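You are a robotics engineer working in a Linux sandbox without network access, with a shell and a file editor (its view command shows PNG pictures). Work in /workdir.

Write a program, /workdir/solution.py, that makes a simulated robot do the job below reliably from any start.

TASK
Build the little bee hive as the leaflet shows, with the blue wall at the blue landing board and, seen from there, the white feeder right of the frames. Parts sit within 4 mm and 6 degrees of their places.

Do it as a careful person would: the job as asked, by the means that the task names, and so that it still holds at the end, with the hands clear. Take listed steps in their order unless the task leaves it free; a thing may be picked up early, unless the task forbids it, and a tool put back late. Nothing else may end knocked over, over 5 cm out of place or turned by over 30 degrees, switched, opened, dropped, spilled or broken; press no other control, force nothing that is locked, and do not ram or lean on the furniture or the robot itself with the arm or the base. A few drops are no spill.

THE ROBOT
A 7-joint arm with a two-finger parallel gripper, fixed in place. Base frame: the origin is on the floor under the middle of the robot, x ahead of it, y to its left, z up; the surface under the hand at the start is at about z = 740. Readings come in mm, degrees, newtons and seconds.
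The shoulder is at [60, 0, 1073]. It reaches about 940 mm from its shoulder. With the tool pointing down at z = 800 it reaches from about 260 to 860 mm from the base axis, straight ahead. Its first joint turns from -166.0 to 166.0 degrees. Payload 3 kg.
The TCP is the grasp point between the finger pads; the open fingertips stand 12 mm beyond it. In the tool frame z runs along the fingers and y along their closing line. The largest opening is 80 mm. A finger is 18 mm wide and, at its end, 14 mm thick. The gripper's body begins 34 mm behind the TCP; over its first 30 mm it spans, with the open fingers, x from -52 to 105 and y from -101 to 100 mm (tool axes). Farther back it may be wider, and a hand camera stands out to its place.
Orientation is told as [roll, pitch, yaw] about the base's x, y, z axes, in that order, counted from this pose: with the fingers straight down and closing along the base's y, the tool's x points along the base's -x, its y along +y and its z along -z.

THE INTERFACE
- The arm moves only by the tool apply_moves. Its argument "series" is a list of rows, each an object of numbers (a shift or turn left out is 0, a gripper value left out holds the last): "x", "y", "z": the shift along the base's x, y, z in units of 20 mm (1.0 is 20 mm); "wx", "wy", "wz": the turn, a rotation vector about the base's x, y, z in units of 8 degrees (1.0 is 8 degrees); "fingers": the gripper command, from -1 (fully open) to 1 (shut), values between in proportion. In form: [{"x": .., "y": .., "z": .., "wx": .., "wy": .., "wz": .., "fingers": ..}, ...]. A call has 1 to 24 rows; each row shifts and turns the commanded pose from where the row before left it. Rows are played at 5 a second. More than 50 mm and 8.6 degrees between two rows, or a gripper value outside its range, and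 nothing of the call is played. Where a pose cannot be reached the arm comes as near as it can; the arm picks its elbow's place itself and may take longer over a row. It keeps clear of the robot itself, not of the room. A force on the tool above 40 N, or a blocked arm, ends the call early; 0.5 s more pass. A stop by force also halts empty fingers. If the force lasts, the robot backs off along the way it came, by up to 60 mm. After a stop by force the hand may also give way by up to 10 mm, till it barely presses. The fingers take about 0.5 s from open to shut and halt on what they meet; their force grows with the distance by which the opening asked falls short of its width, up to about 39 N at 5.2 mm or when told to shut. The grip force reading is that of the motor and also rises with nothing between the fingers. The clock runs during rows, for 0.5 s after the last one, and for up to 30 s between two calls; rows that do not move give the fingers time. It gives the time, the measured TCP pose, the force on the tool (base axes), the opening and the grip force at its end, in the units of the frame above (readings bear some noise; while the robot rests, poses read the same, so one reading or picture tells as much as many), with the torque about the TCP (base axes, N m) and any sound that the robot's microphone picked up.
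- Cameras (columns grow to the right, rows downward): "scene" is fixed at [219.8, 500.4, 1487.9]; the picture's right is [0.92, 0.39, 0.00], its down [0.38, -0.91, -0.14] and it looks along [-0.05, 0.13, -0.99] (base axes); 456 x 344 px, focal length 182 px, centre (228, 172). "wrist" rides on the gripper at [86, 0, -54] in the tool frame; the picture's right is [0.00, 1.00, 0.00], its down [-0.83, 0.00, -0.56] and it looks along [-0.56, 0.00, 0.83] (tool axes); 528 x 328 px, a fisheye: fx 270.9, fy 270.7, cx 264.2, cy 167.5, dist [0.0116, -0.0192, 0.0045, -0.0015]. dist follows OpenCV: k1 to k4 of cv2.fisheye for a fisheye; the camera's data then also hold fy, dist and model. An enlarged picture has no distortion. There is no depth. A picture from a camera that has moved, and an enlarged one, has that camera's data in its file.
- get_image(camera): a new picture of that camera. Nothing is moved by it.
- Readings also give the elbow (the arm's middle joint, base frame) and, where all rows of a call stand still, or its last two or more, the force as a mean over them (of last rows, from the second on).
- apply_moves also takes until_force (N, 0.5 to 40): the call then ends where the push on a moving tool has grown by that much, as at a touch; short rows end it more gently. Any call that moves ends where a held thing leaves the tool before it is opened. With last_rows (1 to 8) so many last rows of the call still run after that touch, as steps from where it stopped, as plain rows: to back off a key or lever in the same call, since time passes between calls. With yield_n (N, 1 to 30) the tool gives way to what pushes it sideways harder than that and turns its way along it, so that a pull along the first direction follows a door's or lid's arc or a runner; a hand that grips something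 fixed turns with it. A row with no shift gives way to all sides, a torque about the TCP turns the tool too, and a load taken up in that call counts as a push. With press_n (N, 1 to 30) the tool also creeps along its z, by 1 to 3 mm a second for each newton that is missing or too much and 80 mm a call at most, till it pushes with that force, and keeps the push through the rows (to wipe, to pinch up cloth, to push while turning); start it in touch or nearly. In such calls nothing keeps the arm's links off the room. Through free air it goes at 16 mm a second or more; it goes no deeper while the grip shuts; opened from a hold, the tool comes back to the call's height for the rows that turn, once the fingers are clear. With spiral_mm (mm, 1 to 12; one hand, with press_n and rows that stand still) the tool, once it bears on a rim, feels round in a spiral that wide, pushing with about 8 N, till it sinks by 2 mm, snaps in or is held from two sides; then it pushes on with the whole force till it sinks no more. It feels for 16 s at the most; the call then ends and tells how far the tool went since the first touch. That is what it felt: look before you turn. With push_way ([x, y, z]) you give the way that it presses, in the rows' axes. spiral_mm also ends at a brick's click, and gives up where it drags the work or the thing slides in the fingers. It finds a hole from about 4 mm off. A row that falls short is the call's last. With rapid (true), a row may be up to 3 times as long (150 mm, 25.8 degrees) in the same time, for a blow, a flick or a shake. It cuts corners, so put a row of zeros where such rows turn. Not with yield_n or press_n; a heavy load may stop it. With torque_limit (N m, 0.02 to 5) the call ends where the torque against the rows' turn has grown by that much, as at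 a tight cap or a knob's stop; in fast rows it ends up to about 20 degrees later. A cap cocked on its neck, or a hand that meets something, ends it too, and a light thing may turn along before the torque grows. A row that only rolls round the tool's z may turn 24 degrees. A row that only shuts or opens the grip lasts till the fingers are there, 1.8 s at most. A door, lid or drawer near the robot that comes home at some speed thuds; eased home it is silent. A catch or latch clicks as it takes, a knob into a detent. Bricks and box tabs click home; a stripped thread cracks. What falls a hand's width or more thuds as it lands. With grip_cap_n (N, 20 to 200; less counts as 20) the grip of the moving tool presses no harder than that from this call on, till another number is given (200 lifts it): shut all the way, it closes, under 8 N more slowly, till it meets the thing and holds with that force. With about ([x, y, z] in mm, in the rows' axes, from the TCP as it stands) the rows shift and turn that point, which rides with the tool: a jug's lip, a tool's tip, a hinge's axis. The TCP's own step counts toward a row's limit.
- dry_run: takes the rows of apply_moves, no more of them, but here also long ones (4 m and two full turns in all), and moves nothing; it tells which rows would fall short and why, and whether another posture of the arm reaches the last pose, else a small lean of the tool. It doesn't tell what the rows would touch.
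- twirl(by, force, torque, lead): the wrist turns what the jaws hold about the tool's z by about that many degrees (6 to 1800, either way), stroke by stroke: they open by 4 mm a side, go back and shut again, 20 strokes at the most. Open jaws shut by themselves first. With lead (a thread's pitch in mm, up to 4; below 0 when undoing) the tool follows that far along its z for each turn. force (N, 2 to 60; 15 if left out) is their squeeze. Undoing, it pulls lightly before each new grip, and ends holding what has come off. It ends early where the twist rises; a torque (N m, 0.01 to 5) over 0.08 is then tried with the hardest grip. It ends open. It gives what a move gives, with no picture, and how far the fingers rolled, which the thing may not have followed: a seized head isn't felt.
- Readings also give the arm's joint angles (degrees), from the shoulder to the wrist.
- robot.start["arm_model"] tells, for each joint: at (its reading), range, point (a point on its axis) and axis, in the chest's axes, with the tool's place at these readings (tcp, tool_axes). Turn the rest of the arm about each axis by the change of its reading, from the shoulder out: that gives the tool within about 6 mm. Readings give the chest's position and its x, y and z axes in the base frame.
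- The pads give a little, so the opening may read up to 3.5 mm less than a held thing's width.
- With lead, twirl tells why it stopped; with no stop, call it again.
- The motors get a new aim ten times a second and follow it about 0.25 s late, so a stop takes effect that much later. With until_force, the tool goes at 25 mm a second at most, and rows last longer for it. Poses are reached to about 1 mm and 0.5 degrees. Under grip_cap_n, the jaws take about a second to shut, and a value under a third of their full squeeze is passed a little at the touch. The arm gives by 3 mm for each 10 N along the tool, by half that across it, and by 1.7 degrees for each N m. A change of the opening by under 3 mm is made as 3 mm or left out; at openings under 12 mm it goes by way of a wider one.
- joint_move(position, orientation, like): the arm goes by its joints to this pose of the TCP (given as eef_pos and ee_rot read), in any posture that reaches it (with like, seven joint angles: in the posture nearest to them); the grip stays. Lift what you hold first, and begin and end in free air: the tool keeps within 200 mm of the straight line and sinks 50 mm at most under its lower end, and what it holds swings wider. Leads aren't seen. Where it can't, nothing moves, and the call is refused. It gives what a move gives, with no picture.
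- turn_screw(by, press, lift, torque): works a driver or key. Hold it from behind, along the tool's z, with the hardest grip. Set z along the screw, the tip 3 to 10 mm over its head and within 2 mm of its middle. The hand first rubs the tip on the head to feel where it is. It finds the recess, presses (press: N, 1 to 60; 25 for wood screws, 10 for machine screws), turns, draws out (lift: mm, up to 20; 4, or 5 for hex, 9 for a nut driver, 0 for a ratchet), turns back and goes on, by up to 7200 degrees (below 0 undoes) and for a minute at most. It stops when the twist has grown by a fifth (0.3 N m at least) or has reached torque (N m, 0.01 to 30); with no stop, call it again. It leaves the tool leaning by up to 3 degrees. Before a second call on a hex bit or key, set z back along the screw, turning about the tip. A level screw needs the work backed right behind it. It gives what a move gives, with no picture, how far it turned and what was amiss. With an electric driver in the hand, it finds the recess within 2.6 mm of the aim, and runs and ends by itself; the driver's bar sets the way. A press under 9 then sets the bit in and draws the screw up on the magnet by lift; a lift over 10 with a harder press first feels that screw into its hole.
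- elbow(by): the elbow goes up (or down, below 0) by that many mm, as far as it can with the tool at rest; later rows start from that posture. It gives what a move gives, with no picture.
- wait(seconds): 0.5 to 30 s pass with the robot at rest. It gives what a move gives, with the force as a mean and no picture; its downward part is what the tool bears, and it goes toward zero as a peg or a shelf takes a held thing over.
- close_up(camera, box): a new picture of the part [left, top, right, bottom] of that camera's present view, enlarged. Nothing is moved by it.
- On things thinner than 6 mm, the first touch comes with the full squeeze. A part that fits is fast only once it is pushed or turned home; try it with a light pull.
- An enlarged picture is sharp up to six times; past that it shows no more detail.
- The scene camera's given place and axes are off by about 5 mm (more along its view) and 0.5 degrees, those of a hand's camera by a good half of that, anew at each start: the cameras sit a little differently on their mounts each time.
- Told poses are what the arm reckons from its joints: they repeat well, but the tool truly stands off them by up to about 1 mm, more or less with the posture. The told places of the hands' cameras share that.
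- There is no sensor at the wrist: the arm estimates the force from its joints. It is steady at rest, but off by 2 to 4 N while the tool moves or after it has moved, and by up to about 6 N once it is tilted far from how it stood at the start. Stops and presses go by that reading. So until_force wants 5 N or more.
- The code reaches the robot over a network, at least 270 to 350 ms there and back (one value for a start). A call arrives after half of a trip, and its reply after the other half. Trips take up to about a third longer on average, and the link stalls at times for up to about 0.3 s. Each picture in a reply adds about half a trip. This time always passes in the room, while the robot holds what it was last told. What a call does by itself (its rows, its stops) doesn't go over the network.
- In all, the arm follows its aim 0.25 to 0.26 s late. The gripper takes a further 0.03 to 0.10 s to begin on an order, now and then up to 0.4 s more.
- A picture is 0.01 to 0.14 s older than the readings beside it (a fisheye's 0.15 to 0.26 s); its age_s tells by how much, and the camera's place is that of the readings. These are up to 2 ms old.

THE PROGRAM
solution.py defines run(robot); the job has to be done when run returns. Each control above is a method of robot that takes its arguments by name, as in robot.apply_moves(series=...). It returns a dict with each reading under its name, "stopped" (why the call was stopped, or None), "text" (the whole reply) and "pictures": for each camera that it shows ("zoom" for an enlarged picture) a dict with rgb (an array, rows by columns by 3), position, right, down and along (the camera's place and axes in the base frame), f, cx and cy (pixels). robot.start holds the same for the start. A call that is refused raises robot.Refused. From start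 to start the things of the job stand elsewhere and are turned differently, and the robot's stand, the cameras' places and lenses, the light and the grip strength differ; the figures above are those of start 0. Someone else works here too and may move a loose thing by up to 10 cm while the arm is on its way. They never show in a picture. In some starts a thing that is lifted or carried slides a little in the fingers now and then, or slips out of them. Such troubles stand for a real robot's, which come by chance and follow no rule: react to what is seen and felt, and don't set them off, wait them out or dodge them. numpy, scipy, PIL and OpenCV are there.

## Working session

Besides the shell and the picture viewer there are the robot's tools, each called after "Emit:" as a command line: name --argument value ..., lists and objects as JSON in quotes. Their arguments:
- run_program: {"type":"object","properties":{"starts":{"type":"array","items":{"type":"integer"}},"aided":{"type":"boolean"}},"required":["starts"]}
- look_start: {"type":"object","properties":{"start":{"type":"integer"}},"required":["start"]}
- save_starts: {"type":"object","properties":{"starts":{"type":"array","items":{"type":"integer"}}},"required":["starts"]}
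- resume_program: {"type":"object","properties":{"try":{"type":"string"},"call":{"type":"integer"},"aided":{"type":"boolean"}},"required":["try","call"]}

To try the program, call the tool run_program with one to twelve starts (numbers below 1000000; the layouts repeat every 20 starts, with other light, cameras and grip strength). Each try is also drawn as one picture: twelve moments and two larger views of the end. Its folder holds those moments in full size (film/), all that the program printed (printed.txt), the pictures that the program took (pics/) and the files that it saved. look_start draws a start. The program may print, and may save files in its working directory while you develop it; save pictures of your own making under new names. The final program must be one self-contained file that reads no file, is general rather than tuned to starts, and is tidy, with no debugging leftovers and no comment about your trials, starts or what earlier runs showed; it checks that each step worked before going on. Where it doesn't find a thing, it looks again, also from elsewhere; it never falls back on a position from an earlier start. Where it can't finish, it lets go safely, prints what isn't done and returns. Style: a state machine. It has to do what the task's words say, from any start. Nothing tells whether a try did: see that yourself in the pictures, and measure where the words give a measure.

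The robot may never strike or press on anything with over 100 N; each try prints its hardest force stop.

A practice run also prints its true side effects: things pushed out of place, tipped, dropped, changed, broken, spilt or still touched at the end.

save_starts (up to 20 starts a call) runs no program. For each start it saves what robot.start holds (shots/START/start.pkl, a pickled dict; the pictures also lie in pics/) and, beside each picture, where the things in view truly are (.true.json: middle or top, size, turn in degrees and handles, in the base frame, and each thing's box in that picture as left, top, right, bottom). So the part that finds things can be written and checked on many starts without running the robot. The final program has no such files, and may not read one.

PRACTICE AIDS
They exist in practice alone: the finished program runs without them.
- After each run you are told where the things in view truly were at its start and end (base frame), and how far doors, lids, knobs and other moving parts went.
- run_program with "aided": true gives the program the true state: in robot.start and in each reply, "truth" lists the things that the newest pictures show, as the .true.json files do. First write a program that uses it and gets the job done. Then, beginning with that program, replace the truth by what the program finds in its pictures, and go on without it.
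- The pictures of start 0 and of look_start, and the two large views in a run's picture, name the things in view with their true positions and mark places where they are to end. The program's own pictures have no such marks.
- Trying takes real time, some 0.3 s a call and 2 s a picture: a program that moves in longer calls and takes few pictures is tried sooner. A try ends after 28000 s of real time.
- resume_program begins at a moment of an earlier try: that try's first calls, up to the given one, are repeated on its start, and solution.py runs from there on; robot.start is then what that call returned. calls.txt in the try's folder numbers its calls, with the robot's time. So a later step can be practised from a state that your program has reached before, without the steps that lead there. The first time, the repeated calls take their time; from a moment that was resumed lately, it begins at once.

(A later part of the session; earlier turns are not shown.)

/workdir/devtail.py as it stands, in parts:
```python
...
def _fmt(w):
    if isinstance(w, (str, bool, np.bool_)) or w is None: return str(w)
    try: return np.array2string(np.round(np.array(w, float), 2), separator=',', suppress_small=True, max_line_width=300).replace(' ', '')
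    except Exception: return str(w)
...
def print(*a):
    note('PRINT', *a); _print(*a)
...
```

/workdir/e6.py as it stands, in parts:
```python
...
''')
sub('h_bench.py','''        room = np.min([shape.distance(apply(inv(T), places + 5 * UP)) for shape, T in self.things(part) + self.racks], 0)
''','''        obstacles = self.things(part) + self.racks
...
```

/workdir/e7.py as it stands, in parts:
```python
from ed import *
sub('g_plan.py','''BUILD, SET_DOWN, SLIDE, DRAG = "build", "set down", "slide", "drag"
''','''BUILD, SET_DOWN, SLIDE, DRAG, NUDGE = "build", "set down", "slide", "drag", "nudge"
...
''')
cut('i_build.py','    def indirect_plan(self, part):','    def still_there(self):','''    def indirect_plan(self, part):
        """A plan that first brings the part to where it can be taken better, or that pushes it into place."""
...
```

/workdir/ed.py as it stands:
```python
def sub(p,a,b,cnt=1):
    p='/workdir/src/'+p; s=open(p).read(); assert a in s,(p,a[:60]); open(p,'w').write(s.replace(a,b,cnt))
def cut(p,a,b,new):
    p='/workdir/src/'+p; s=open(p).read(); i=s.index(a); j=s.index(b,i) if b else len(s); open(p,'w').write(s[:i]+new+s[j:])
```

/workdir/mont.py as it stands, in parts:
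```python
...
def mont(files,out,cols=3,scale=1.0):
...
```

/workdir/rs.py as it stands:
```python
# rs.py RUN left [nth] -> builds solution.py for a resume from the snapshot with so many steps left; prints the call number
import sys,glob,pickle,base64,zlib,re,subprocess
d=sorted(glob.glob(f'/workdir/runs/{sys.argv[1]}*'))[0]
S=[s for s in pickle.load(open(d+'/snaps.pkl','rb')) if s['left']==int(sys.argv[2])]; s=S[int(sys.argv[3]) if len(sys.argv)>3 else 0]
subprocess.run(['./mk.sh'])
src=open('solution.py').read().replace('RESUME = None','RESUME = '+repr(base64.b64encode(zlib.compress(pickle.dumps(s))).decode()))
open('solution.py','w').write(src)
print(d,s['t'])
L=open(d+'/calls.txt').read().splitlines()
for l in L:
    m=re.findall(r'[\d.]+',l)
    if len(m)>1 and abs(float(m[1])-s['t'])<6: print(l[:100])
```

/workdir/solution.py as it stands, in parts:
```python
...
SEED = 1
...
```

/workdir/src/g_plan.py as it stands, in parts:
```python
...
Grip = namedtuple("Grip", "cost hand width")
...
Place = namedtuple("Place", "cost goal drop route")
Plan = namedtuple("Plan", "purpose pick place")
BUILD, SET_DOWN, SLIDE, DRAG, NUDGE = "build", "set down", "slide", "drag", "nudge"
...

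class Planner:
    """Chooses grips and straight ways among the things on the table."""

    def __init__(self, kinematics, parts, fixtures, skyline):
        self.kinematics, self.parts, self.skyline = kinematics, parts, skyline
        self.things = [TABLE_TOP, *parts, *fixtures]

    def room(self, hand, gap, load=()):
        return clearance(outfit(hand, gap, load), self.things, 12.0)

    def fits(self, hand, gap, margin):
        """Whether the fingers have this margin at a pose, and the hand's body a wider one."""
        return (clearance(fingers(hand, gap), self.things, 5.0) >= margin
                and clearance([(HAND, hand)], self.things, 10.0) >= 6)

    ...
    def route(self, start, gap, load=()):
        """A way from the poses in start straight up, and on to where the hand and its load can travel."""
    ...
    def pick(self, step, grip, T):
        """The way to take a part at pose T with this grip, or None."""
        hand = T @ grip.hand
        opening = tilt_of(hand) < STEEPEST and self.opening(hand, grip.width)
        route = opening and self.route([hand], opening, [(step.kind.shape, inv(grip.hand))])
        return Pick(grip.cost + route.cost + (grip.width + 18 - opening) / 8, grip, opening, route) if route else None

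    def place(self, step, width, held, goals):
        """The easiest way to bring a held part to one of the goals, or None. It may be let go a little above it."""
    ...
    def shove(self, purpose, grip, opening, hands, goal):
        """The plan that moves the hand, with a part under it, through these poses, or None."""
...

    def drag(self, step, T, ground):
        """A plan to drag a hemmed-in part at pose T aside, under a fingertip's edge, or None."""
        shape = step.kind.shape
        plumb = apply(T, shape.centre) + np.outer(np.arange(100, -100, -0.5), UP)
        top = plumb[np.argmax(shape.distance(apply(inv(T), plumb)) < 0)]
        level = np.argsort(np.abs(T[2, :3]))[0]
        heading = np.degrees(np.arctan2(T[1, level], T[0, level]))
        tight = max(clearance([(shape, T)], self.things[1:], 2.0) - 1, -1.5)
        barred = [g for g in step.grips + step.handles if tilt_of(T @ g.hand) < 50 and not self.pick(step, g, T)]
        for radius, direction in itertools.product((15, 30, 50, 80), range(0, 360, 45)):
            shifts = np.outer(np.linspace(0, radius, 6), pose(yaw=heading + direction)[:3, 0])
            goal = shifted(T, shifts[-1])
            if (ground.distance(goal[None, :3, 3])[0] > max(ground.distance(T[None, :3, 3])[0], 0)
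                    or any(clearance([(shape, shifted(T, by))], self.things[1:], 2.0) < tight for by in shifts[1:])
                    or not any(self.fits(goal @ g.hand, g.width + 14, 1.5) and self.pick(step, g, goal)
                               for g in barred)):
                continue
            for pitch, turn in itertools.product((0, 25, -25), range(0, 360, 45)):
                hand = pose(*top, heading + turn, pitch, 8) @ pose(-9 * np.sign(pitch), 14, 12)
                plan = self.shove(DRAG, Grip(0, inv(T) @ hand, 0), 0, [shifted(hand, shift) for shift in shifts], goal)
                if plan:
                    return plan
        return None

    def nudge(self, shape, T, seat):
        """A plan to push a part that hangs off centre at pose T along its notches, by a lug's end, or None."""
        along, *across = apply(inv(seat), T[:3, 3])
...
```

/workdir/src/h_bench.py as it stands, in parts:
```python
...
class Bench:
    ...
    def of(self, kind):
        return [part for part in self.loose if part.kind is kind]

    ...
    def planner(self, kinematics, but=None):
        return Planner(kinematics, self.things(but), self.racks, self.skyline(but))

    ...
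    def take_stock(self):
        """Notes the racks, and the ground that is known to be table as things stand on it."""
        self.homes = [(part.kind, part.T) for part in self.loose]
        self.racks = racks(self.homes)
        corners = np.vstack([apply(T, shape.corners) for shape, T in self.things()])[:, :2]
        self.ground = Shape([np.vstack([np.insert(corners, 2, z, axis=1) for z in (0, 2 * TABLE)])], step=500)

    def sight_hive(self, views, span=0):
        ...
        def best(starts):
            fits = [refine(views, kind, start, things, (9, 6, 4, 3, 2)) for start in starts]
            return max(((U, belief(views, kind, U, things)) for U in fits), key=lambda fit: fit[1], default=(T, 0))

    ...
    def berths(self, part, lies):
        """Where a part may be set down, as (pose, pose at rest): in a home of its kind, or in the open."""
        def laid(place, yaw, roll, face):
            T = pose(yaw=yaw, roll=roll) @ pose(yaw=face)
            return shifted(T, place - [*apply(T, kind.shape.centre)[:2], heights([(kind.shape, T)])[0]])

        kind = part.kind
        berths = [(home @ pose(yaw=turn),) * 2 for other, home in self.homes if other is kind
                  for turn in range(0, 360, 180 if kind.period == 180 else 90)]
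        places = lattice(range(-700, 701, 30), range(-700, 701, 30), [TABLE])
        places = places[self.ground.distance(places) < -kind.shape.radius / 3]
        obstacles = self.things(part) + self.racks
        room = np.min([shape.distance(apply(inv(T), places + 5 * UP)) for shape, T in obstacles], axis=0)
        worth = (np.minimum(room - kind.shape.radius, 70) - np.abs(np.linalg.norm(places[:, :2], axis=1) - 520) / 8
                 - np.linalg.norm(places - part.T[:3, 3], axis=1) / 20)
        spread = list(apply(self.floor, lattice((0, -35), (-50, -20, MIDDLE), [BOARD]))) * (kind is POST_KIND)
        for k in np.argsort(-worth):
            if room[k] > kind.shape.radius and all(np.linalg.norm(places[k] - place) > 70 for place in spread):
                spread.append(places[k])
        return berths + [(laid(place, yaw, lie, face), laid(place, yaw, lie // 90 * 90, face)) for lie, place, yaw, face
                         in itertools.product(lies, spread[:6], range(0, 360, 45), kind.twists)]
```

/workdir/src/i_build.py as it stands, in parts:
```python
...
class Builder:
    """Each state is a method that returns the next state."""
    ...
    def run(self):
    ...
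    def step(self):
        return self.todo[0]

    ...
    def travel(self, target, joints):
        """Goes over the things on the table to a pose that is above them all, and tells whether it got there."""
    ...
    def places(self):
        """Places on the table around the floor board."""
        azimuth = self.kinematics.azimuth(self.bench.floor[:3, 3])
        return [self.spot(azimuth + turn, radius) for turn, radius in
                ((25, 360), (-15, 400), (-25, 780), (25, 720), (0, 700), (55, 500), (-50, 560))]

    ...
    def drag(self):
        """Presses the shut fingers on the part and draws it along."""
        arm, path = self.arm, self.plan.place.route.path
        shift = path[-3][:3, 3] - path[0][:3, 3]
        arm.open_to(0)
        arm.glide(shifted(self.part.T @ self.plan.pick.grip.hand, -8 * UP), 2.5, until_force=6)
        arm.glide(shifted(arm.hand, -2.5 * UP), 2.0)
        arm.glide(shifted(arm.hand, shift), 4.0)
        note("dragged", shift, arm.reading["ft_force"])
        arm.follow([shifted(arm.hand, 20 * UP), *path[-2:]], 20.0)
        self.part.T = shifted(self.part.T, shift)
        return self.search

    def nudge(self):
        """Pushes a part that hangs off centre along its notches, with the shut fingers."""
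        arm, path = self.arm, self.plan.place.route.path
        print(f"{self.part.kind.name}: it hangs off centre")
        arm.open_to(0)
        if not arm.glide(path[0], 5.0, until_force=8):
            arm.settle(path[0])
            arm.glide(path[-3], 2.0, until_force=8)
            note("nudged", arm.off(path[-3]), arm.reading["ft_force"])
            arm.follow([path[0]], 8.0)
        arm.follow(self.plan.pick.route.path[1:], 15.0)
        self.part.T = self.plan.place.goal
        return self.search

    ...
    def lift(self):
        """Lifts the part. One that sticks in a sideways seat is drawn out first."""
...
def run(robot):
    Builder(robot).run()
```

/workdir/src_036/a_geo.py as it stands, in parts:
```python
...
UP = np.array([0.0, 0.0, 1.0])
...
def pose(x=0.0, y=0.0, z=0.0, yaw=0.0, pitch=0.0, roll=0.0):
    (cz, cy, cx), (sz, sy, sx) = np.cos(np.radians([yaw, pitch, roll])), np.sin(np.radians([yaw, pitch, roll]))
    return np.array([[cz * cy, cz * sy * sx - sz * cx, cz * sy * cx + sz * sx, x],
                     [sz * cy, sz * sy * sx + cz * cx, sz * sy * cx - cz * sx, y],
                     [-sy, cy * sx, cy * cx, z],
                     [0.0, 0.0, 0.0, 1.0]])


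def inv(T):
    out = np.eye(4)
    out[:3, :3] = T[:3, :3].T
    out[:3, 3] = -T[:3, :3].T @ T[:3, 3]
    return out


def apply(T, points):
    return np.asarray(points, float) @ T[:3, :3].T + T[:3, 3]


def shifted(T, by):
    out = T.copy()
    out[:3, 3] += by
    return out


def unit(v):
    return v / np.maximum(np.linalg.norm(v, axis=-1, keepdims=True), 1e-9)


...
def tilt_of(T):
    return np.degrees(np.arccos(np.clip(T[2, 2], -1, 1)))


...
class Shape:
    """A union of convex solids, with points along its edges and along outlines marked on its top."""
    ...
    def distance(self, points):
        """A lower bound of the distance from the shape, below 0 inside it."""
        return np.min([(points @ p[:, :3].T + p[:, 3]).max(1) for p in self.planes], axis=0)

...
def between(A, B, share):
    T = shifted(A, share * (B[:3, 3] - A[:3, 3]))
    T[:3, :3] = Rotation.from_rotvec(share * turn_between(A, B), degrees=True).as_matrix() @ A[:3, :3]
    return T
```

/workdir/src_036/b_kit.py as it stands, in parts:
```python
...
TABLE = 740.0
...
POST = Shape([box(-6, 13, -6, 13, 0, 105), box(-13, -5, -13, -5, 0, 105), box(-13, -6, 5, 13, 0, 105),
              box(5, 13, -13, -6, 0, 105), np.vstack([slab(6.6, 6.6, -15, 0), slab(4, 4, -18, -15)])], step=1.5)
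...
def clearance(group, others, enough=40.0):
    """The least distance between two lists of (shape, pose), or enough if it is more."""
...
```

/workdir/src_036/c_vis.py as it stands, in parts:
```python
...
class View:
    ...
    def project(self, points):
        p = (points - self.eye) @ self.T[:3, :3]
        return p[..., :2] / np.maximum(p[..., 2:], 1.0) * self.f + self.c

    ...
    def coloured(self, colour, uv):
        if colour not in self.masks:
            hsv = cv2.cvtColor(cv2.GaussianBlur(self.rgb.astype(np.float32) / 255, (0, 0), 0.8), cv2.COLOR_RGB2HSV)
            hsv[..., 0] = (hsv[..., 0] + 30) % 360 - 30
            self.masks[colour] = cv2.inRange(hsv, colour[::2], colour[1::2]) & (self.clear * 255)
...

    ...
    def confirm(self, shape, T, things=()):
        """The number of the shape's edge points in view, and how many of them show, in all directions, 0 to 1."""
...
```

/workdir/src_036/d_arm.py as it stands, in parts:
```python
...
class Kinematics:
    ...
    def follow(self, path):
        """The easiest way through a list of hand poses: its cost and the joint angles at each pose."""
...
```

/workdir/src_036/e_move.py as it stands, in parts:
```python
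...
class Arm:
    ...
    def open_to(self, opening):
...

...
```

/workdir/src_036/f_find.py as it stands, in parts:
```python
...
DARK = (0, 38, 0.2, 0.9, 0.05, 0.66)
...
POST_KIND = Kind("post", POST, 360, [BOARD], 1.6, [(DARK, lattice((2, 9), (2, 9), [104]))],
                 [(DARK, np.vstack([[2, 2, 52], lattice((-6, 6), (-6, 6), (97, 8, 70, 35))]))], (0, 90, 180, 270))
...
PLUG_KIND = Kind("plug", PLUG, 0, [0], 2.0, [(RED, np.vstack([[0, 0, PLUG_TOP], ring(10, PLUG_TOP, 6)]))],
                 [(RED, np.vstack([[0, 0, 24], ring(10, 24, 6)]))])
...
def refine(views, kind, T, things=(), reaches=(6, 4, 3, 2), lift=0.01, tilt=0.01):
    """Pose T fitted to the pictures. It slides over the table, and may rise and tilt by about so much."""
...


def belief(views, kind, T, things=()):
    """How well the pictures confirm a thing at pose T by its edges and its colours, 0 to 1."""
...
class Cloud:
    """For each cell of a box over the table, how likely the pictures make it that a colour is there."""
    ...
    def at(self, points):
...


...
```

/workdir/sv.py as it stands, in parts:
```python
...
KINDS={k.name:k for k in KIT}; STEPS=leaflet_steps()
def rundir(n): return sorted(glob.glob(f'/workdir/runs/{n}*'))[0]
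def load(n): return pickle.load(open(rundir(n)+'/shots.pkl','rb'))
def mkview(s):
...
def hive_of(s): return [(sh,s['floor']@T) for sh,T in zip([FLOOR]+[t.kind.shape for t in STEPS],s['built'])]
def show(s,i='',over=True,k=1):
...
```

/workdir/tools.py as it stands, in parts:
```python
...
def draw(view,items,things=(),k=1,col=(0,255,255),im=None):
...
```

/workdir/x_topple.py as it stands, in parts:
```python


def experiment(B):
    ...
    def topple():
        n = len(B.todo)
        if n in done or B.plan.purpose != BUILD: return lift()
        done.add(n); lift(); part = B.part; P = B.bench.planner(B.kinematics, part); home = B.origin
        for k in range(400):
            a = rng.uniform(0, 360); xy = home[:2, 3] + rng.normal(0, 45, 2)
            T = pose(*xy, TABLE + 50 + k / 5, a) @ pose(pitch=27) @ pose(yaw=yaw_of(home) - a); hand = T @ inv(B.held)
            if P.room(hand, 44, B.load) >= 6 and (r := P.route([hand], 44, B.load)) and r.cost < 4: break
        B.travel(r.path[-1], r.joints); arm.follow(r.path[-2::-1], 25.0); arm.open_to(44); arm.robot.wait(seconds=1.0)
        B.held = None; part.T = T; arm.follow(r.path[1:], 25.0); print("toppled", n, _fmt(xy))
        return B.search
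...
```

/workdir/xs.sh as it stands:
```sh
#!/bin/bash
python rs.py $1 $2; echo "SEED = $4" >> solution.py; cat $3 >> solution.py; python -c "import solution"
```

View /workdir/pics/m.png

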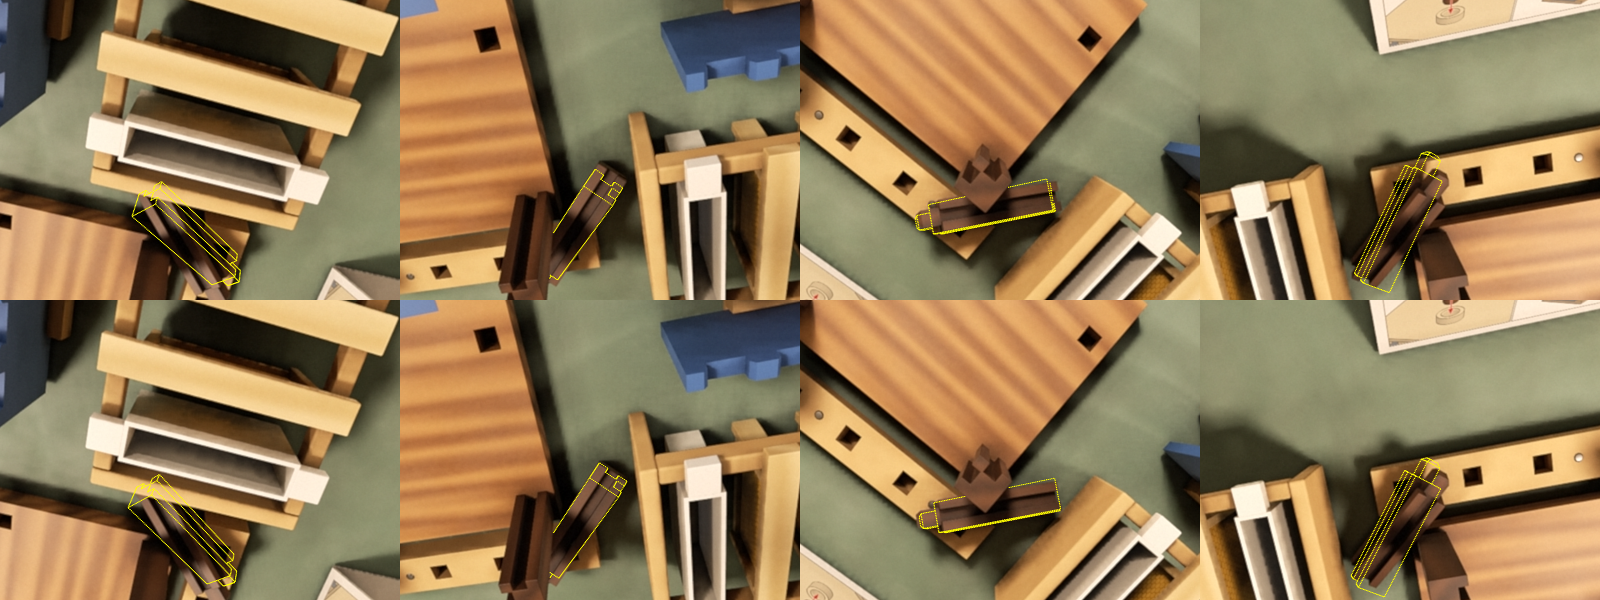

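```bash
cd /workdir && cat > t79.py <<'EOF'
from sv import *
import time
S=load('039'); views=[mkview(S[i]) for i in range(87,91)]; s=S[87]
things=hive_of(s)+[(KINDS[n].shape,T) for n,T in s['loose'] if n!='post']
out=[]
for head in (222,228,234):
  for a in range(0,360,45):
    T=pose(yaw=head)@pose(pitch=92)@pose(yaw=a); T=shifted(T,np.array([203,712,776])-apply(T,POST.centre))
    U=refine(views,POST_KIND,T,things,(6,4,3,2),5,5); out.append((belief(views,POST_KIND,U,things),head,a,clearance([(POST,U)],things,3),U))
out.sort(key=lambda o:-o[0])
for o in out[:6]: print(round(o[0],2),o[1:4],apply(o[4],POST.centre),o[4][2,:3].round(2))
U=out[0][4]; c=Cloud(views,DARK,np.array([212,722,790.]),210,things); print(c.at(apply(U,POST_KIND.body[0][1])).round(2),len(c.places))
for v in views: print(v.coloured(DARK,v.project(apply(U,POST_KIND.body[0][1])))*1, v.confirm(POST,U,things))
mont([draw(v,[(POST,U)],things,2)[150:750,150:950] for v in views],'pics/m.png',4,0.5)
EOF
python t79.py
```

```text
0.47 (228, 180, np.float64(-1.2057296331802263)) [202.22 712.57 771.66] [ 0.96  0.17 -0.22]
0.36 (228, 270, np.float64(-0.7394238132336568)) [201.98 712.24 773.23] [ 0.2  -0.97 -0.1 ]
0.35 (222, 180, np.float64(0.630192583417756)) [201.22 711.11 777.32] [ 0.99 -0.05 -0.13]
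0.34 (228, 225, np.float64(-2.409788715455715)) [203.52 709.97 774.73] [ 0.6  -0.8  -0.11]
0.33 (228, 135, np.float64(-2.43033749745668)) [203.36 709.82 774.7 ] [ 0.79  0.6  -0.12]
0.32 (234, 0, np.float64(-3.481787313397632)) [204.29 712.92 770.96] [-1.   -0.07 -0.  ]
[0.25 0.49 0.77 0.81 0.77 0.81 0.81 0.81 0.49 0.49 0.77 0.49 0.39 0.49 0.81 0.81 0.81] 5897
[1 0 1 1 1 1 1 1 1 0 1 1 0 0 1 1 1] (191, np.float64(0.344733197969387))
[0 1 1 1 1 1 1 1 0 1 1 1 1 1 1 1 1] (162, np.float64(0.6367721185579969))
[0 1 1 1 1 1 1 1 1 1 1 1 1 1 1 1 1] (261, np.float64(0.7898732958176519))
[1 1 1 1 1 1 1 1 1 1 1 1 1 1 1 1 1] (190, np.float64(0.4347402992055861))
```

```bash
cd /workdir && sed -i 's/rng.normal(0, 45, 2)/rng.normal(0, 30, 2) + 55 * unit(home[:2, 3])/' x_topple.py && ./xs.sh 031_start110 17 x_topple.py 2
```

```text
2174 solution.py
/workdir/runs/031_start110 141.5
55 138.3 s joint_move
56 138.6 s close_up
57 141.5 s joint_move
58 141.9 s close_up
59 147.3 s joint_move
```

Emit:
resume_program --try "031_start110" --call 57

```text
start 110: the program ran to its end; ended at 1017 s after 334 calls; force stops 0; side effects: none; picture: runs/040_start110/film.png
truly, at the start (base frame, mm): hive floor board middle [338.0, 458.0, 752.0], turned -4.0 degrees; corner post middle [260.0, 643.0, 807.0], turned 0.0 degrees; corner post middle [320.0, 643.0, 807.0], turned 90.0 degrees; corner post middle [380.0, 643.0, 807.0], turned 0.0 degrees; corner post middle [440.0, 643.0, 807.0], turned 90.0 degrees; end wall middle [70.0, 334.0, 798.0], turned 0.0 degrees; end wall middle [70.0, 380.0, 798.0], turned 0.0 degrees; notched wall middle [70.0, 426.0, 798.0], turned 0.0 degrees; entrance wall middle [70.0, 472.0, 798.0], turned 0.0 degrees; comb frame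 middle [-34.0, 603.0, 796.0], turned 0.0 degrees; comb frame middle [13.0, 603.0, 796.0], turned 0.0 degrees; comb frame middle [60.0, 603.0, 796.0], turned 0.0 degrees; comb frame middle [107.0, 603.0, 796.0], turned 0.0 degrees; syrup feeder middle [154.0, 603.0, 798.0], turned 0.0 degrees; entrance block middle [518.0, 384.0, 752.0], turned 145.0 degrees; crown board middle [726.0, 371.0, 751.0], turned -176.0 degrees
truly, at the end (base frame, mm): hive floor board middle [338.0, 458.0, 752.0], turned -4.0 degrees; corner post middle [223.0, 718.0, 753.0], turned 92.0 degrees; corner post middle [275.0, 695.0, 753.0], turned 96.0 degrees; corner post middle [244.0, 546.0, 807.0], turned 86.0 degrees; corner post middle [440.0, 643.0, 807.0], turned 90.0 degrees; end wall middle [70.0, 334.0, 798.0], turned 0.0 degrees; end wall middle [70.0, 380.0, 798.0], turned 0.0 degrees; notched wall middle [70.0, 426.0, 798.0], turned 0.0 degrees; entrance wall middle [70.0, 472.0, 798.0], turned 0.0 degrees; comb frame middle [-34.0, 603.0, 796.0], turned 0.0 degrees; comb frame middle [13.0, 603.0, 796.0], turned 0.0 degrees; comb frame middle [60.0, 603.0, 796.0], turned 0.0 degrees; comb frame middle [107.0, 603.0, 796.0], turned 0.0 degrees; syrup feeder middle [154.0, 603.0, 798.0], turned 0.0 degrees; entrance block middle [518.0, 384.0, 752.0], turned 145.0 degrees; crown board middle [726.0, 371.0, 751.0], turned -176.0 degrees
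toppled 17 [320.15,706.18]
built 16 t268
toppled 16 [289.69,706.31]
post: it is not to be seen
post: it has moved
post: it has moved
post: it has moved
post: it has moved
post: the fingers did not get hold of it
post: it has moved
post: the fingers did not get hold of it
post: it has moved
post: the fingers did not get hold of it
post: it has moved
post: the fingers did not get hold of it
Not done: post, post, post, notched wall, end wall, end wall, blue wall, entrance block, frame, frame, frame, frame, feeder, crown board, plug, roof
t=1016 cpu=306 shots=100
```

```bash
cd /workdir && grep -E " (plan|seek|PRINT|dropped|banned|examined)" runs/040_*/notes.txt | cut -c1-120
```

```text
142 plan post build 0. 0.01 [0.,0.,92.] 0. 0.
174 PRINT toppled 17. [320.15,706.18]
192 seek 0.52 [302.91,679.08,753.36] -9.04 83.25
192 plan post build 0. 0.01 [0.,0.,92.] 0. 0.
268 PRINT built 16. t268
268 plan post build 0. 0. [0.,0.,92.] 0. 0.
303 PRINT toppled 16. [289.69,706.31]
320 seek 0.31 [269.89,712.52,769.18] -8.3 93.28
361 seek 0.46 [263.01,716.37,761.66] -81.3 98.5
402 seek 0.42 [121.64,403.6,785.84] 105.99 87.32
435 seek 0.4 [112.85,350.25,753.37] -84. 6.69
472 seek 0.32 [447.24,400.08,786.85] 4.33 90.38
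502 seek 0.26 [228.22,778.33,762.93] 45.25 0.51
536 seek 0.37 [142.58,687.47,761.25] -65.35 92.32
573 seek 0.44 [122.87,408.48,745.53] -89.16 85.31
606 seek 0.04 [874.63,272.57,758.] 87.87 0.
606 PRINT post: it is not to be seen
606 plan post set down 7.04 1.32 [2.9,0.,96.22] 105. 0.
624 PRINT post: it has moved
641 seek 0.72 [301.59,683.96,753.] 33.24 90.
641 plan post drag 0.06 0.07 [-22.34,-12.19,45.81] 114.74 0.
664 PRINT post: it has moved
666 plan post drag 0.06 0.07 [12.19,-22.34,45.81] 114.74 0.
674 PRINT post: it has moved
677 plan post drag 0.06 0.07 [-22.34,-12.19,45.81] 114.74 0.
682 PRINT post: it has moved
684 plan post drag 0.06 0.07 [12.19,-22.34,45.81] 114.74 0.
719 seek 0.73 [301.47,679.21,753.] 4.2 90.
719 plan post drag 0.07 0.07 [-22.34,-12.19,45.81] 114.74 0.
781 seek 0.8 [317.6,700.83,753.] 81.96 90.
781 plan post set down 6.74 1.48 [-3.,0.,28.] 90. 0.
812 PRINT post: the fingers did not get hold of it
837 seek 0.81 [317.61,700.85,753.] 63.73 90.
837 plan post set down 6.74 1.48 [-3.,0.,28.] 90. 0.
855 PRINT post: it has moved
858 plan post set down 6.74 1.48 [-0.,-3.,28.] 90. 0.
871 PRINT post: the fingers did not get hold of it
897 seek 0.78 [317.55,700.77,753.] 75.33 90.
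897 plan post set down 6.74 1.49 [-3.,0.,28.] 90. 0.
914 PRINT post: it has moved
917 plan post set down 6.74 1.49 [-0.,-3.,28.] 90. 0.
932 PRINT post: the fingers did not get hold of it
958 seek 0.8 [317.53,700.75,753.] 80.08 90.
958 plan post set down 6.74 1.49 [-3.,0.,28.] 90. 0.
975 PRINT post: it has moved
978 plan post slide 0. 0.04 [-0.,-3.,28.] 90. 0.
990 PRINT post: the fingers did not get hold of it
1016 seek 0.81 [317.51,700.24,753.] 77. 90.
1016 PRINT Not done: post, post, post, notched wall, end wall, end wall, blue wall, entrance block, frame, frame, frame,
```

```bash
cd /workdir && python - <<'EOF'
from sv import *
S=load('040'); idx=[i for i,s in enumerate(S) if s['name']=='search']; print(idx)
mont([show(S[i],i,False) for i in idx[:8]],'pics/m.png',4,0.75)
EOF
```

```text
[2, 3, 4, 5, 13, 14, 15, 16, 17, 18, 19, 20, 21, 22, 23, 24, 25, 26, 27, 28, 29, 30, 31, 32, 33, 34, 35, 36, 37, 38, 39, 40, 41, 42, 43, 44, 45, 46, 47, 48, 50, 51, 52, 53, 60, 61, 62, 63, 66, 67, 68, 69, 72, 73, 74, 75, 80, 81, 82, 83, 88, 89, 90, 91, 96, 97, 98, 99]
```

View /workdir/pics/m.png

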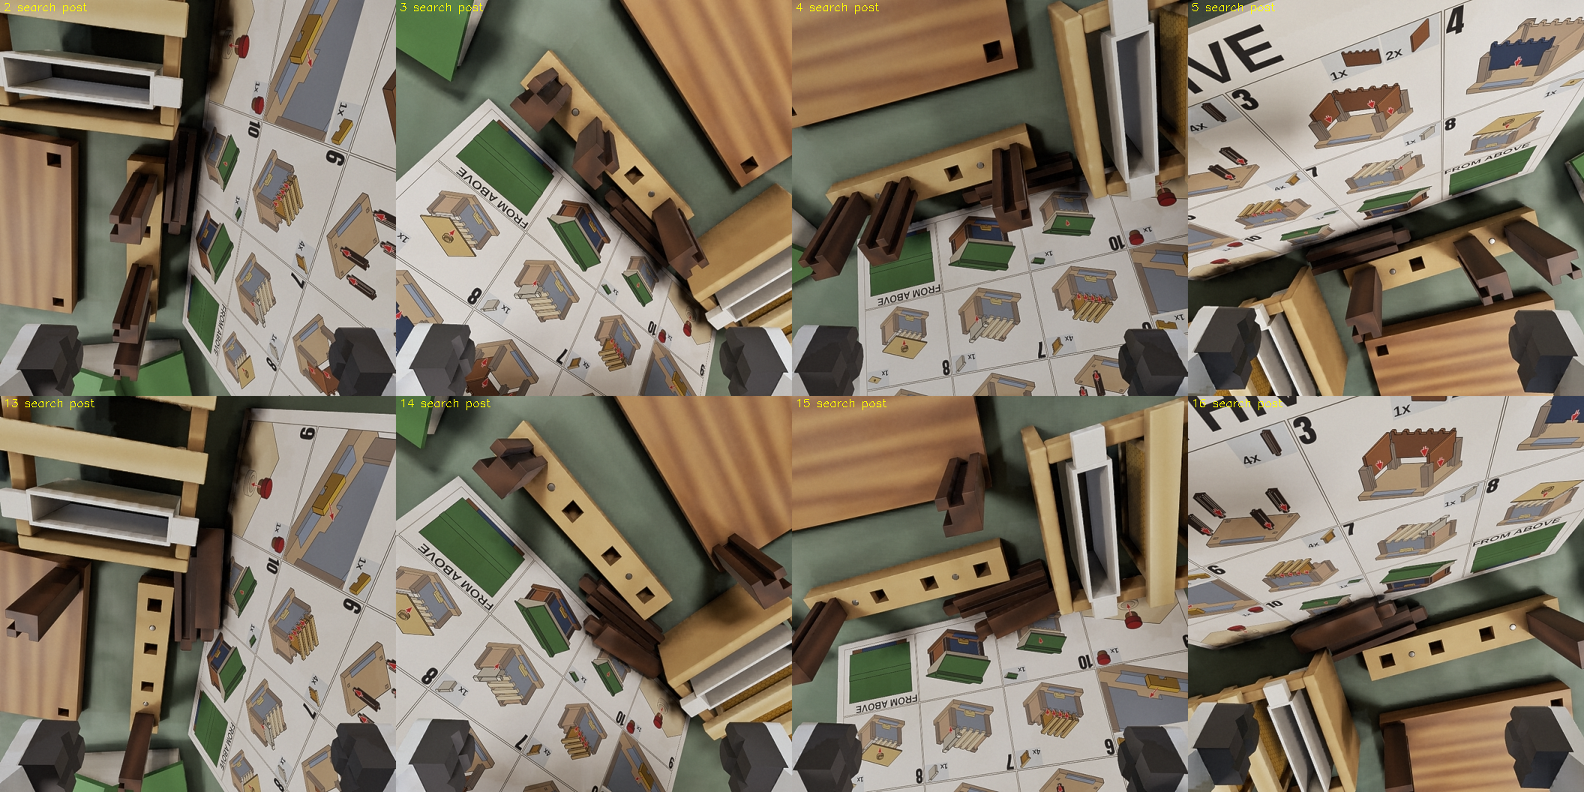

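```bash
cd /workdir && sed -i 's/if n in done or B.plan.purpose != BUILD: return lift()/if n in done or B.plan.purpose != BUILD or any(p.fallen for p in B.bench.of(POST_KIND)): return lift()/' x_topple.py && ./xs.sh 031_start114 17 x_topple.py 3
```

```text
2174 solution.py
/workdir/runs/031_start114 141.8
51 137.1 s joint_move
52 137.4 s close_up
53 141.8 s joint_move
54 142.2 s close_up
```

Emit:
resume_program --try "031_start114" --call 53

```text
start 114: the program ran to its end; ended at 659 s after 195 calls; force stops 0; side effects: none; picture: runs/041_start114/film.png
truly, at the start (base frame, mm): hive floor board middle [288.0, 535.0, 752.0], turned 2.0 degrees; corner post middle [210.0, 693.0, 807.0], turned 0.0 degrees; corner post middle [270.0, 693.0, 807.0], turned 90.0 degrees; corner post middle [330.0, 693.0, 807.0], turned 0.0 degrees; corner post middle [390.0, 693.0, 807.0], turned 90.0 degrees; end wall middle [20.0, 384.0, 798.0], turned 0.0 degrees; end wall middle [20.0, 430.0, 798.0], turned 0.0 degrees; notched wall middle [20.0, 476.0, 798.0], turned 0.0 degrees; entrance wall middle [20.0, 522.0, 798.0], turned 0.0 degrees; comb frame middle [-84.0, 653.0, 796.0], turned 0.0 degrees; comb frame middle [-37.0, 653.0, 796.0], turned 0.0 degrees; comb frame middle [10.0, 653.0, 796.0], turned 0.0 degrees; comb frame middle [57.0, 653.0, 796.0], turned 0.0 degrees; syrup feeder middle [104.0, 653.0, 798.0], turned 0.0 degrees; entrance block middle [140.0, 372.0, 752.0], turned -100.0 degrees; crown board middle [586.0, 436.0, 751.0], turned 0.0 degrees
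truly, at the end (base frame, mm): hive floor board middle [288.0, 535.0, 752.0], turned 2.0 degrees; corner post middle [166.0, 695.0, 753.0], turned -179.0 degrees; corner post middle [185.0, 612.0, 807.0], turned 92.0 degrees; corner post middle [385.0, 619.0, 807.0], turned 2.0 degrees; corner post middle [390.0, 487.0, 807.0], turned -88.0 degrees; end wall middle [20.0, 384.0, 798.0], turned 0.0 degrees; end wall middle [20.0, 430.0, 798.0], turned 0.0 degrees; notched wall middle [20.0, 476.0, 798.0], turned 0.0 degrees; entrance wall middle [20.0, 522.0, 798.0], turned 0.0 degrees; comb frame middle [-84.0, 653.0, 796.0], turned 0.0 degrees; comb frame middle [-37.0, 653.0, 796.0], turned 0.0 degrees; comb frame middle [10.0, 653.0, 796.0], turned 0.0 degrees; comb frame middle [57.0, 653.0, 796.0], turned 0.0 degrees; syrup feeder middle [104.0, 653.0, 798.0], turned 0.0 degrees; entrance block middle [140.0, 372.0, 752.0], turned -100.0 degrees; crown board middle [586.0, 436.0, 751.0], turned 0.0 degrees
toppled 17 [212.16,739.31]
built 16 t262
built 15 t311
built 14 t366
post: there is no way to move it
post: there is no way to move it
post: there is no way to move it
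post: there is no way to move it
post: there is no way to move it
post: there is no way to move it
post: there is no way to move it
post: there is no way to move it
Not done: post, notched wall, end wall, end wall, blue wall, entrance block, frame, frame, frame, frame, feeder, crown board, plug, roof
t=658 cpu=211 shots=53
```

```bash
cd /workdir && grep -E " (plan|seek|PRINT|dropped|banned|examined)" runs/041_*/notes.txt | cut -c1-120
```

```text
142 plan post build 0. 0. [0.,0.,92.] 0. 0.
176 PRINT toppled 17. [212.16,739.31]
193 seek 0.62 [165.37,738.35,753.] 0.99 90.
193 plan post build 0. 0. [0.,0.,92.] 0. 0.
262 PRINT built 16. t262
262 plan post build 0. 0. [0.,0.,92.] 0. 0.
311 PRINT built 15. t311
311 plan post build 0.02 0.01 [0.,0.,92.] 0. 0.
366 PRINT built 14. t366
366 PRINT post: there is no way to move it
384 seek 0.53 [165.29,738.27,753.] 1. 90.
384 PRINT post: there is no way to move it
420 seek 0.53 [165.27,738.37,753.] -89.52 90.
420 PRINT post: there is no way to move it
460 seek 0.53 [165.46,738.29,753.] -73.28 90.
460 PRINT post: there is no way to move it
499 seek 0.53 [165.44,738.46,753.] -43.56 90.
499 PRINT post: there is no way to move it
535 seek 0.57 [165.15,737.58,753.] 1.3 90.
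535 PRINT post: there is no way to move it
578 seek 0.51 [165.2,738.48,753.] -21.03 90.
578 PRINT post: there is no way to move it
618 seek 0.52 [165.49,738.45,753.] -35.3 90.
618 PRINT post: there is no way to move it
658 seek 0.52 [165.34,738.23,753.] 1.06 90.
658 PRINT Not done: post, notched wall, end wall, end wall, blue wall, entrance block, frame, frame, frame, frame, feede
```

```bash
cd /workdir && python - <<'EOF'
from ed import *
cut('g_plan.py','    def drag(self, step, T, ground):','    def nudge(','''    def drag(self, step, T, ground):
        """A plan to drag a hemmed-in part at pose T aside, under a fingertip's edge, or None."""
        shape = step.kind.shape
        level = np.argsort(np.abs(T[2, :3]))[0]
        heading = np.degrees(np.arctan2(T[1, level], T[0, level]))
        tight = max(clearance([(shape, T)], self.things[1:], 2.0) - 1, -1.5)
        barred = [g for g in step.grips + step.handles if tilt_of(T @ g.hand) < 50 and not self.pick(step, g, T)]
        for point, goal in drags(shape, T, heading):
            way = [between(T, goal, k) for k in np.linspace(0, 1, 6)]
            beyond = ground.distance(np.array([apply(U, shape.centre) for U in (T, goal)]))
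            if (beyond[1] > max(beyond[0], 0)
                    or any(clearance([(shape, U)], self.things[1:], 2.0) < tight for U in way[1:])
                    or not any(self.fits(goal @ g.hand, g.width + 14, 1.5) and self.pick(step, g, goal)
                               for g in barred)):
                continue
            plumb = apply(T, point) + np.outer(np.arange(100, -100, -0.5), UP)
            top = plumb[np.argmax(shape.distance(apply(inv(T), plumb)) < 0)]
            shifts = np.linspace(0, apply(goal, point) - apply(T, point), 6)
            for pitch, turn in itertools.product((0, 25, -25, 42), range(0, 360, 45)):
                hand = pose(*top, heading + turn, pitch, 8) @ pose(-9 * np.sign(pitch), 14, 12)
                plan = self.shove(DRAG, Grip(0, inv(T) @ hand, 0), 0, [shifted(hand, shift) for shift in shifts], goal)
                if plan:
                    return plan
        return None

''')
sub('g_plan.py','''class Planner:''','''def drags(shape, T, heading):
    """Ways to drag a part at pose T, as (point to press on, goal), the shortest first.

    By its middle it goes any way. By an end, a lying post goes lengthwise or swings about its other end.
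    """
    ends = [8 * UP, 97 * UP] if shape is POST and tilt_of(T) > 60 else []
    for way in (15, 30, 50, 80):
        for direction in range(0, 360, 45):
            yield shape.centre, shifted(T, way * pose(yaw=heading + direction)[:3, 0])
        for end, other in zip(ends, ends[::-1]):
            pivot = apply(T, other)
            yield end, shifted(T, way * unit((apply(T, end) - pivot) * [1, 1, 0]))
            yield from ((end, pose(*pivot, side * 0.6 * way) @ pose(*-pivot) @ T) for side in (-1, 1))


class Planner:''')
sub('i_build.py','''        self.part.T = shifted(self.part.T, shift)
''','''        self.part.T = self.plan.place.goal
''')
sub('h_bench.py','''        """Notes the racks, and the ground that is known to be table as things stand on it."""''','''        """Notes the racks, and the ground that is known to be table: things stand on it, or the leaflet beyond it."""''')
sub('h_bench.py','''        self.ground = Shape([np.vstack([np.insert(corners, 2, z, axis=1) for z in (0, 2 * TABLE)])], step=500)
''','''        behind = [apply(T, [0, 0, 0])[:2] for kind, T in self.homes if kind is POST_KIND]
        corners = np.vstack([corners, *(place + 90 * unit(place) for place in behind)])
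        self.ground = Shape([np.vstack([np.insert(corners, 2, z, axis=1) for z in (0, 2 * TABLE)])], step=500)
''')
EOF
cat >> snap.py <<'EOF'
_snap=snap
def snap(run,left,nth=0):
    B=_snap(run,left,nth); c=B.bench.ground.corners[:,:2]
    c=np.vstack([c,*(T[:2,3]+90*unit(T[:2,3]) for k,T in B.bench.homes if k is POST_KIND)])
    B.bench.ground=Shape([np.vstack([np.insert(c,2,z,axis=1) for z in (0,2*TABLE)])],step=500); return B
EOF
python - <<'EOF'
import pickle,sys
sys.argv=['x']
from snap import *
s=[s for s in pickle.load(open(rundir('041')+'/snaps.pkl','rb')) if s['left']==17][-1]
P=[T for n,T in s['loose'] if n=='post']; j=[i for i,T in enumerate(P) if tilt_of(T)>60][0]
C=pickle.load(open('mc_post1.pkl','rb'))[:80]; C.append(('031_start114',17,j,P[j],'')); pickle.dump(C,open('mc_post1.pkl','wb')); print(len(C))
EOF
OMP_NUM_THREADS=1 timeout 560 python t73.py "[8,17,20,21,25,28,32,33,41,45,46,57,75,77,89,101,117,118,124,129,134,144,150,160]"; python -c "
import pickle
for i,s,_ in pickle.load(open('mc_last.pkl','rb')):
    if 'NONE' not in s: print(i,s)"
```

```text
81
24 bad 20 115s [8, 17, 20, 21, 25, 28, 32, 33, 41, 45, 57, 77, 89, 101, 117, 124, 129, 134, 144, 160]
8 +build:t0 +build:t0 +build:t0 NONE 10s
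17 +build:t0 +build:t0 +build:t15 NONE 9s
20 +build:t0 NONE 10s
21 +build:t0 NONE 5s
25 +build:t0 +build:t0 +build:t0 NONE 27s
28 +build:t0 NONE 9s
32 +build:t0 +build:t0 +build:t0 NONE 8s
33 +build:t0 +build:t0 +build:t0 NONE 9s
41 +build:t0 +build:t0 +build:t0 NONE 13s
45 +build:t0 NONE 6s
57 +build:t0 +build:t0 +build:t0 NONE 13s
77 +build:t0 NONE 7s
89 +build:t0 +build:t0 +build:t0 NONE 7s
101 +build:t0 NONE 7s
117 +build:t0 NONE 8s
124 drag:t8 drag:t8 drag:t8 +build:t0 NONE 5s
129 +build:t0 +build:t0 +build:t0 NONE 9s
134 NONE 7s
144 +build:t0 +build:t0 +build:t0 NONE 20s
160 +build:t0 +build:t0 +build:t0 NONE 8s
46 drag:t8 set down:t18 build:t45 8s
75 +build:t0 drag:t26 set down:t33 build:t45 8s
118 drag:t43 set down:t3 build:t45 3s
150 drag:t26 set down:t0 build:t45 9s
```

```bash
cd /workdir && python - <<'EOF'
from ed import *
old=open('src_036/g_plan.py').read(); i=old.index('    def drag(self, step, T, ground):'); j=old.index('    def nudge(')
cut('g_plan.py','    def drag(self, step, T, ground):','    def nudge(',old[i:j])
cut('g_plan.py','def drags(shape','class Planner:','')
sub('i_build.py','''20.0)
        self.part.T = self.plan.place.goal
''','''20.0)
        self.part.T = shifted(self.part.T, shift)
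''')
sub('h_bench.py','''        """Notes the racks, and the ground that is known to be table: things stand on it, or the leaflet beyond it."""''','''        """Notes the racks, and the ground that is known to be table as things stand on it."""''')
cut('h_bench.py','        behind = [','        self.ground = Shape','')
s=open('snap.py').read(); open('snap.py','w').write(s[:s.index('_snap=snap')])
EOF
diff -r src_036 src; OMP_NUM_THREADS=1 timeout 500 python t73.py "[6,7,54,95,30,31,15,38,39,63]"
```

```text
diff -r src_036/g_plan.py src/g_plan.py
36c36,37
<     post_handles = grips(POST, 26, [(0, 0, 0, 52), (2, 0, 0, 20), (2, 0, 0, 88)], quarters, across + (115, -115), [3])
---
>     post_handles = grips(POST, 26, [(abs(z - 52) / 18, 0, 0, z) for z in (8, 28, 52, 76, 97)], quarters,
>                          [side * pitch for pitch in (70, 90, 105, 120, 135, 145) for side in (-1, 1)], [3])
diff -r src_036/h_bench.py src/h_bench.py
138c138
<         places = places[self.ground.distance(places) < -kind.shape.radius]
---
>         places = places[self.ground.distance(places) < -kind.shape.radius / 3]
143c143
<         spread = [apply(self.floor, [0, MIDDLE, BOARD])] if kind is POST_KIND else []
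---
>         spread = list(apply(self.floor, lattice((0, -35), (-50, -20, MIDDLE), [BOARD]))) * (kind is POST_KIND)
diff -r src_036/i_build.py src/i_build.py
248c248
<                 or planner.set_down(step, part.T, self.seats, bench.berths(part, step.lies), part.banned)
---
>                 or self.set_down_plan(part, planner)
249a250,259
> 
>     def set_down_plan(self, part, planner):
>         """A plan to set the part down elsewhere. The round plug, on its head, may be taken as turned any way."""
>         berths = self.bench.berths(part, self.step.lies)
>         for turn in [45] * 8 if part.kind is PLUG_KIND and tilt_of(part.T) > 150 else [0]:
>             part.T = part.T @ pose(yaw=turn)
>             plan = planner.set_down(self.step, part.T, self.seats, berths, part.banned)
>             if plan:
>                 return plan
>         return None
10 bad 0 27s []
6 set down:t15 build:t45 4s
7 set down:t15 build:t45 5s
54 set down:t0 build:t45 7s
95 drag:t26 drag:t26 drag:t26 set down:t6 build:t45 8s
30 set down:t6 build:t45 1s
31 drag:t26 set down:t15 build:t45 6s
15 set down:t12 build:t45 1s
38 set down:t15 build:t45 1s
39 set down:t0 build:t33 1s
63 set down:t0 set down:t45 build:t0 9s
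```

```bash
cd /workdir && python - <<'EOF'
from ed import *
sub('h_bench.py','''        places = places[self.ground.distance(places) < -kind.shape.radius / 3]
''','''        places = places[self.ground.distance(places) < -kind.shape.radius / 3]
''')
sub('h_bench.py','''                 - np.linalg.norm(places - part.T[:3, 3], axis=1) / 20)
''','''                 - np.linalg.norm(places - part.T[:3, 3], axis=1) / 20 + np.minimum(-self.ground.distance(places), 40))
''')
EOF
cat > x_plug.py <<'EOF'


def experiment(B):
    rng = np.random.default_rng(SEED); arm = B.arm; lift = B.lift; count = [0]
    B.todo = [s for s in B.todo if s.kind is PLUG_KIND]; step = B.todo[0]; home = B.bench.of(PLUG_KIND)[0].T
    every = step.grips
    B.todo[0] = step._replace(grips=[g for g in step.handles if g.hand[2, 3] == 27 and g.hand[2, 2] < 0.7])
    def toss():
        if B.plan.purpose != BUILD: return lift()
        count[0] += 1; print("would build", count[0], f"t{arm.reading['t']:.0f}"); B.troubles = 0
        if count[0] > 3: B.plan = Plan(SET_DOWN, B.plan.pick, Place(0, B.origin, 0, B.plan.pick.route)); arm.open_to(60); B.held = None; return B.withdraw
        lift(); part = B.part; P = B.bench.planner(B.kinematics, part); B.todo[0] = step; best = None
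        for k in range(1500):
            hand = pose(*(home[:2, 3] + 25 * unit(home[:2, 3]) + rng.normal(0, 15, 2)), TABLE + rng.uniform(35, 60), rng.uniform(0, 360), rng.choice([-1, 1]) * rng.uniform(50, 68))
            T = hand @ B.held
            if (best is None or tilt_of(T) > best[0]) and P.room(hand, 50, B.load) >= 6 and (r := P.route([hand], 50, B.load)) and r.cost < 8: best = tilt_of(T), T, r
        _, T, r = best
        B.travel(r.path[-1], r.joints); arm.follow(r.path[-2::-1], 25.0); arm.open_to(50); arm.robot.wait(seconds=2.0)
        B.held = None; part.T = T; arm.follow(r.path[1:], 25.0); print("tossed at tilt", _fmt(tilt_of(T)))
        return B.search
    B.lift = toss
    Builder.run(B)
EOF
for n in block plug; do PAT=mc_$n.pkl OMP_NUM_THREADS=1 timeout 270 python t73.py | head -1; done; ./xs.sh 031_start110 17 x_plug.py 1
```

```text
20 bad 3 235s [1, 2, 19]
57 bad 2 144s [19, 33]
2174 solution.py
/workdir/runs/031_start110 141.5
55 138.3 s joint_move
56 138.6 s close_up
57 141.5 s joint_move
58 141.9 s close_up
59 147.3 s joint_move
```

Emit:
resume_program --try "031_start110" --call 57

```text
start 110: the program ran to its end; ended at 1117 s after 448 calls; force stops 0; side effects: none; picture: runs/042_start110/film.png
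truly, at the start (base frame, mm): hive floor board middle [338.0, 458.0, 752.0], turned -4.0 degrees; corner post middle [260.0, 643.0, 807.0], turned 0.0 degrees; corner post middle [320.0, 643.0, 807.0], turned 90.0 degrees; corner post middle [380.0, 643.0, 807.0], turned 0.0 degrees; corner post middle [440.0, 643.0, 807.0], turned 90.0 degrees; end wall middle [70.0, 334.0, 798.0], turned 0.0 degrees; end wall middle [70.0, 380.0, 798.0], turned 0.0 degrees; notched wall middle [70.0, 426.0, 798.0], turned 0.0 degrees; entrance wall middle [70.0, 472.0, 798.0], turned 0.0 degrees; comb frame middle [-34.0, 603.0, 796.0], turned 0.0 degrees; comb frame middle [13.0, 603.0, 796.0], turned 0.0 degrees; comb frame middle [60.0, 603.0, 796.0], turned 0.0 degrees; comb frame middle [107.0, 603.0, 796.0], turned 0.0 degrees; syrup feeder middle [154.0, 603.0, 798.0], turned 0.0 degrees; entrance block middle [518.0, 384.0, 752.0], turned 145.0 degrees; crown board middle [726.0, 371.0, 751.0], turned -176.0 degrees
truly, at the end (base frame, mm): hive floor board middle [338.0, 458.0, 752.0], turned -4.0 degrees; corner post middle [260.0, 643.0, 807.0], turned 0.0 degrees; corner post middle [320.0, 643.0, 807.0], turned 90.0 degrees; corner post middle [380.0, 643.0, 807.0], turned 0.0 degrees; corner post middle [440.0, 643.0, 807.0], turned 90.0 degrees; end wall middle [70.0, 334.0, 798.0], turned 0.0 degrees; end wall middle [70.0, 380.0, 798.0], turned 0.0 degrees; notched wall middle [70.0, 426.0, 798.0], turned 0.0 degrees; entrance wall middle [70.0, 472.0, 798.0], turned 0.0 degrees; comb frame middle [-34.0, 603.0, 796.0], turned 0.0 degrees; comb frame middle [13.0, 603.0, 796.0], turned 0.0 degrees; comb frame middle [60.0, 603.0, 796.0], turned 0.0 degrees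; comb frame middle [107.0, 603.0, 796.0], turned 0.0 degrees; syrup feeder middle [154.0, 603.0, 798.0], turned 0.0 degrees; entrance block middle [518.0, 385.0, 752.0], turned 147.0 degrees; crown board middle [726.0, 371.0, 751.0], turned -176.0 degrees
would build 1 t160
plug: the arm was stopped: stopped in row 4: the held thing left the tool; the commanded pose is now the measured one
would build 2 t209
tossed at tilt 106.98
plug: the hive is not where it was
plug: it is not to be seen
plug: it is not to be seen
plug: it is not to be seen
plug: it is not to be seen
plug: it is not to be seen
plug: it is not to be seen
plug: it is not to be seen
plug: it is not to be seen
plug: it is not to be seen
plug: it is not to be seen
plug: it is not to be seen
plug: it is not to be seen
plug: it is not to be seen
plug: it is not to be seen
plug: it is not to be seen
plug: it is not to be seen
plug: it is not to be seen
Not done: plug
t=1116 cpu=207 shots=192
```

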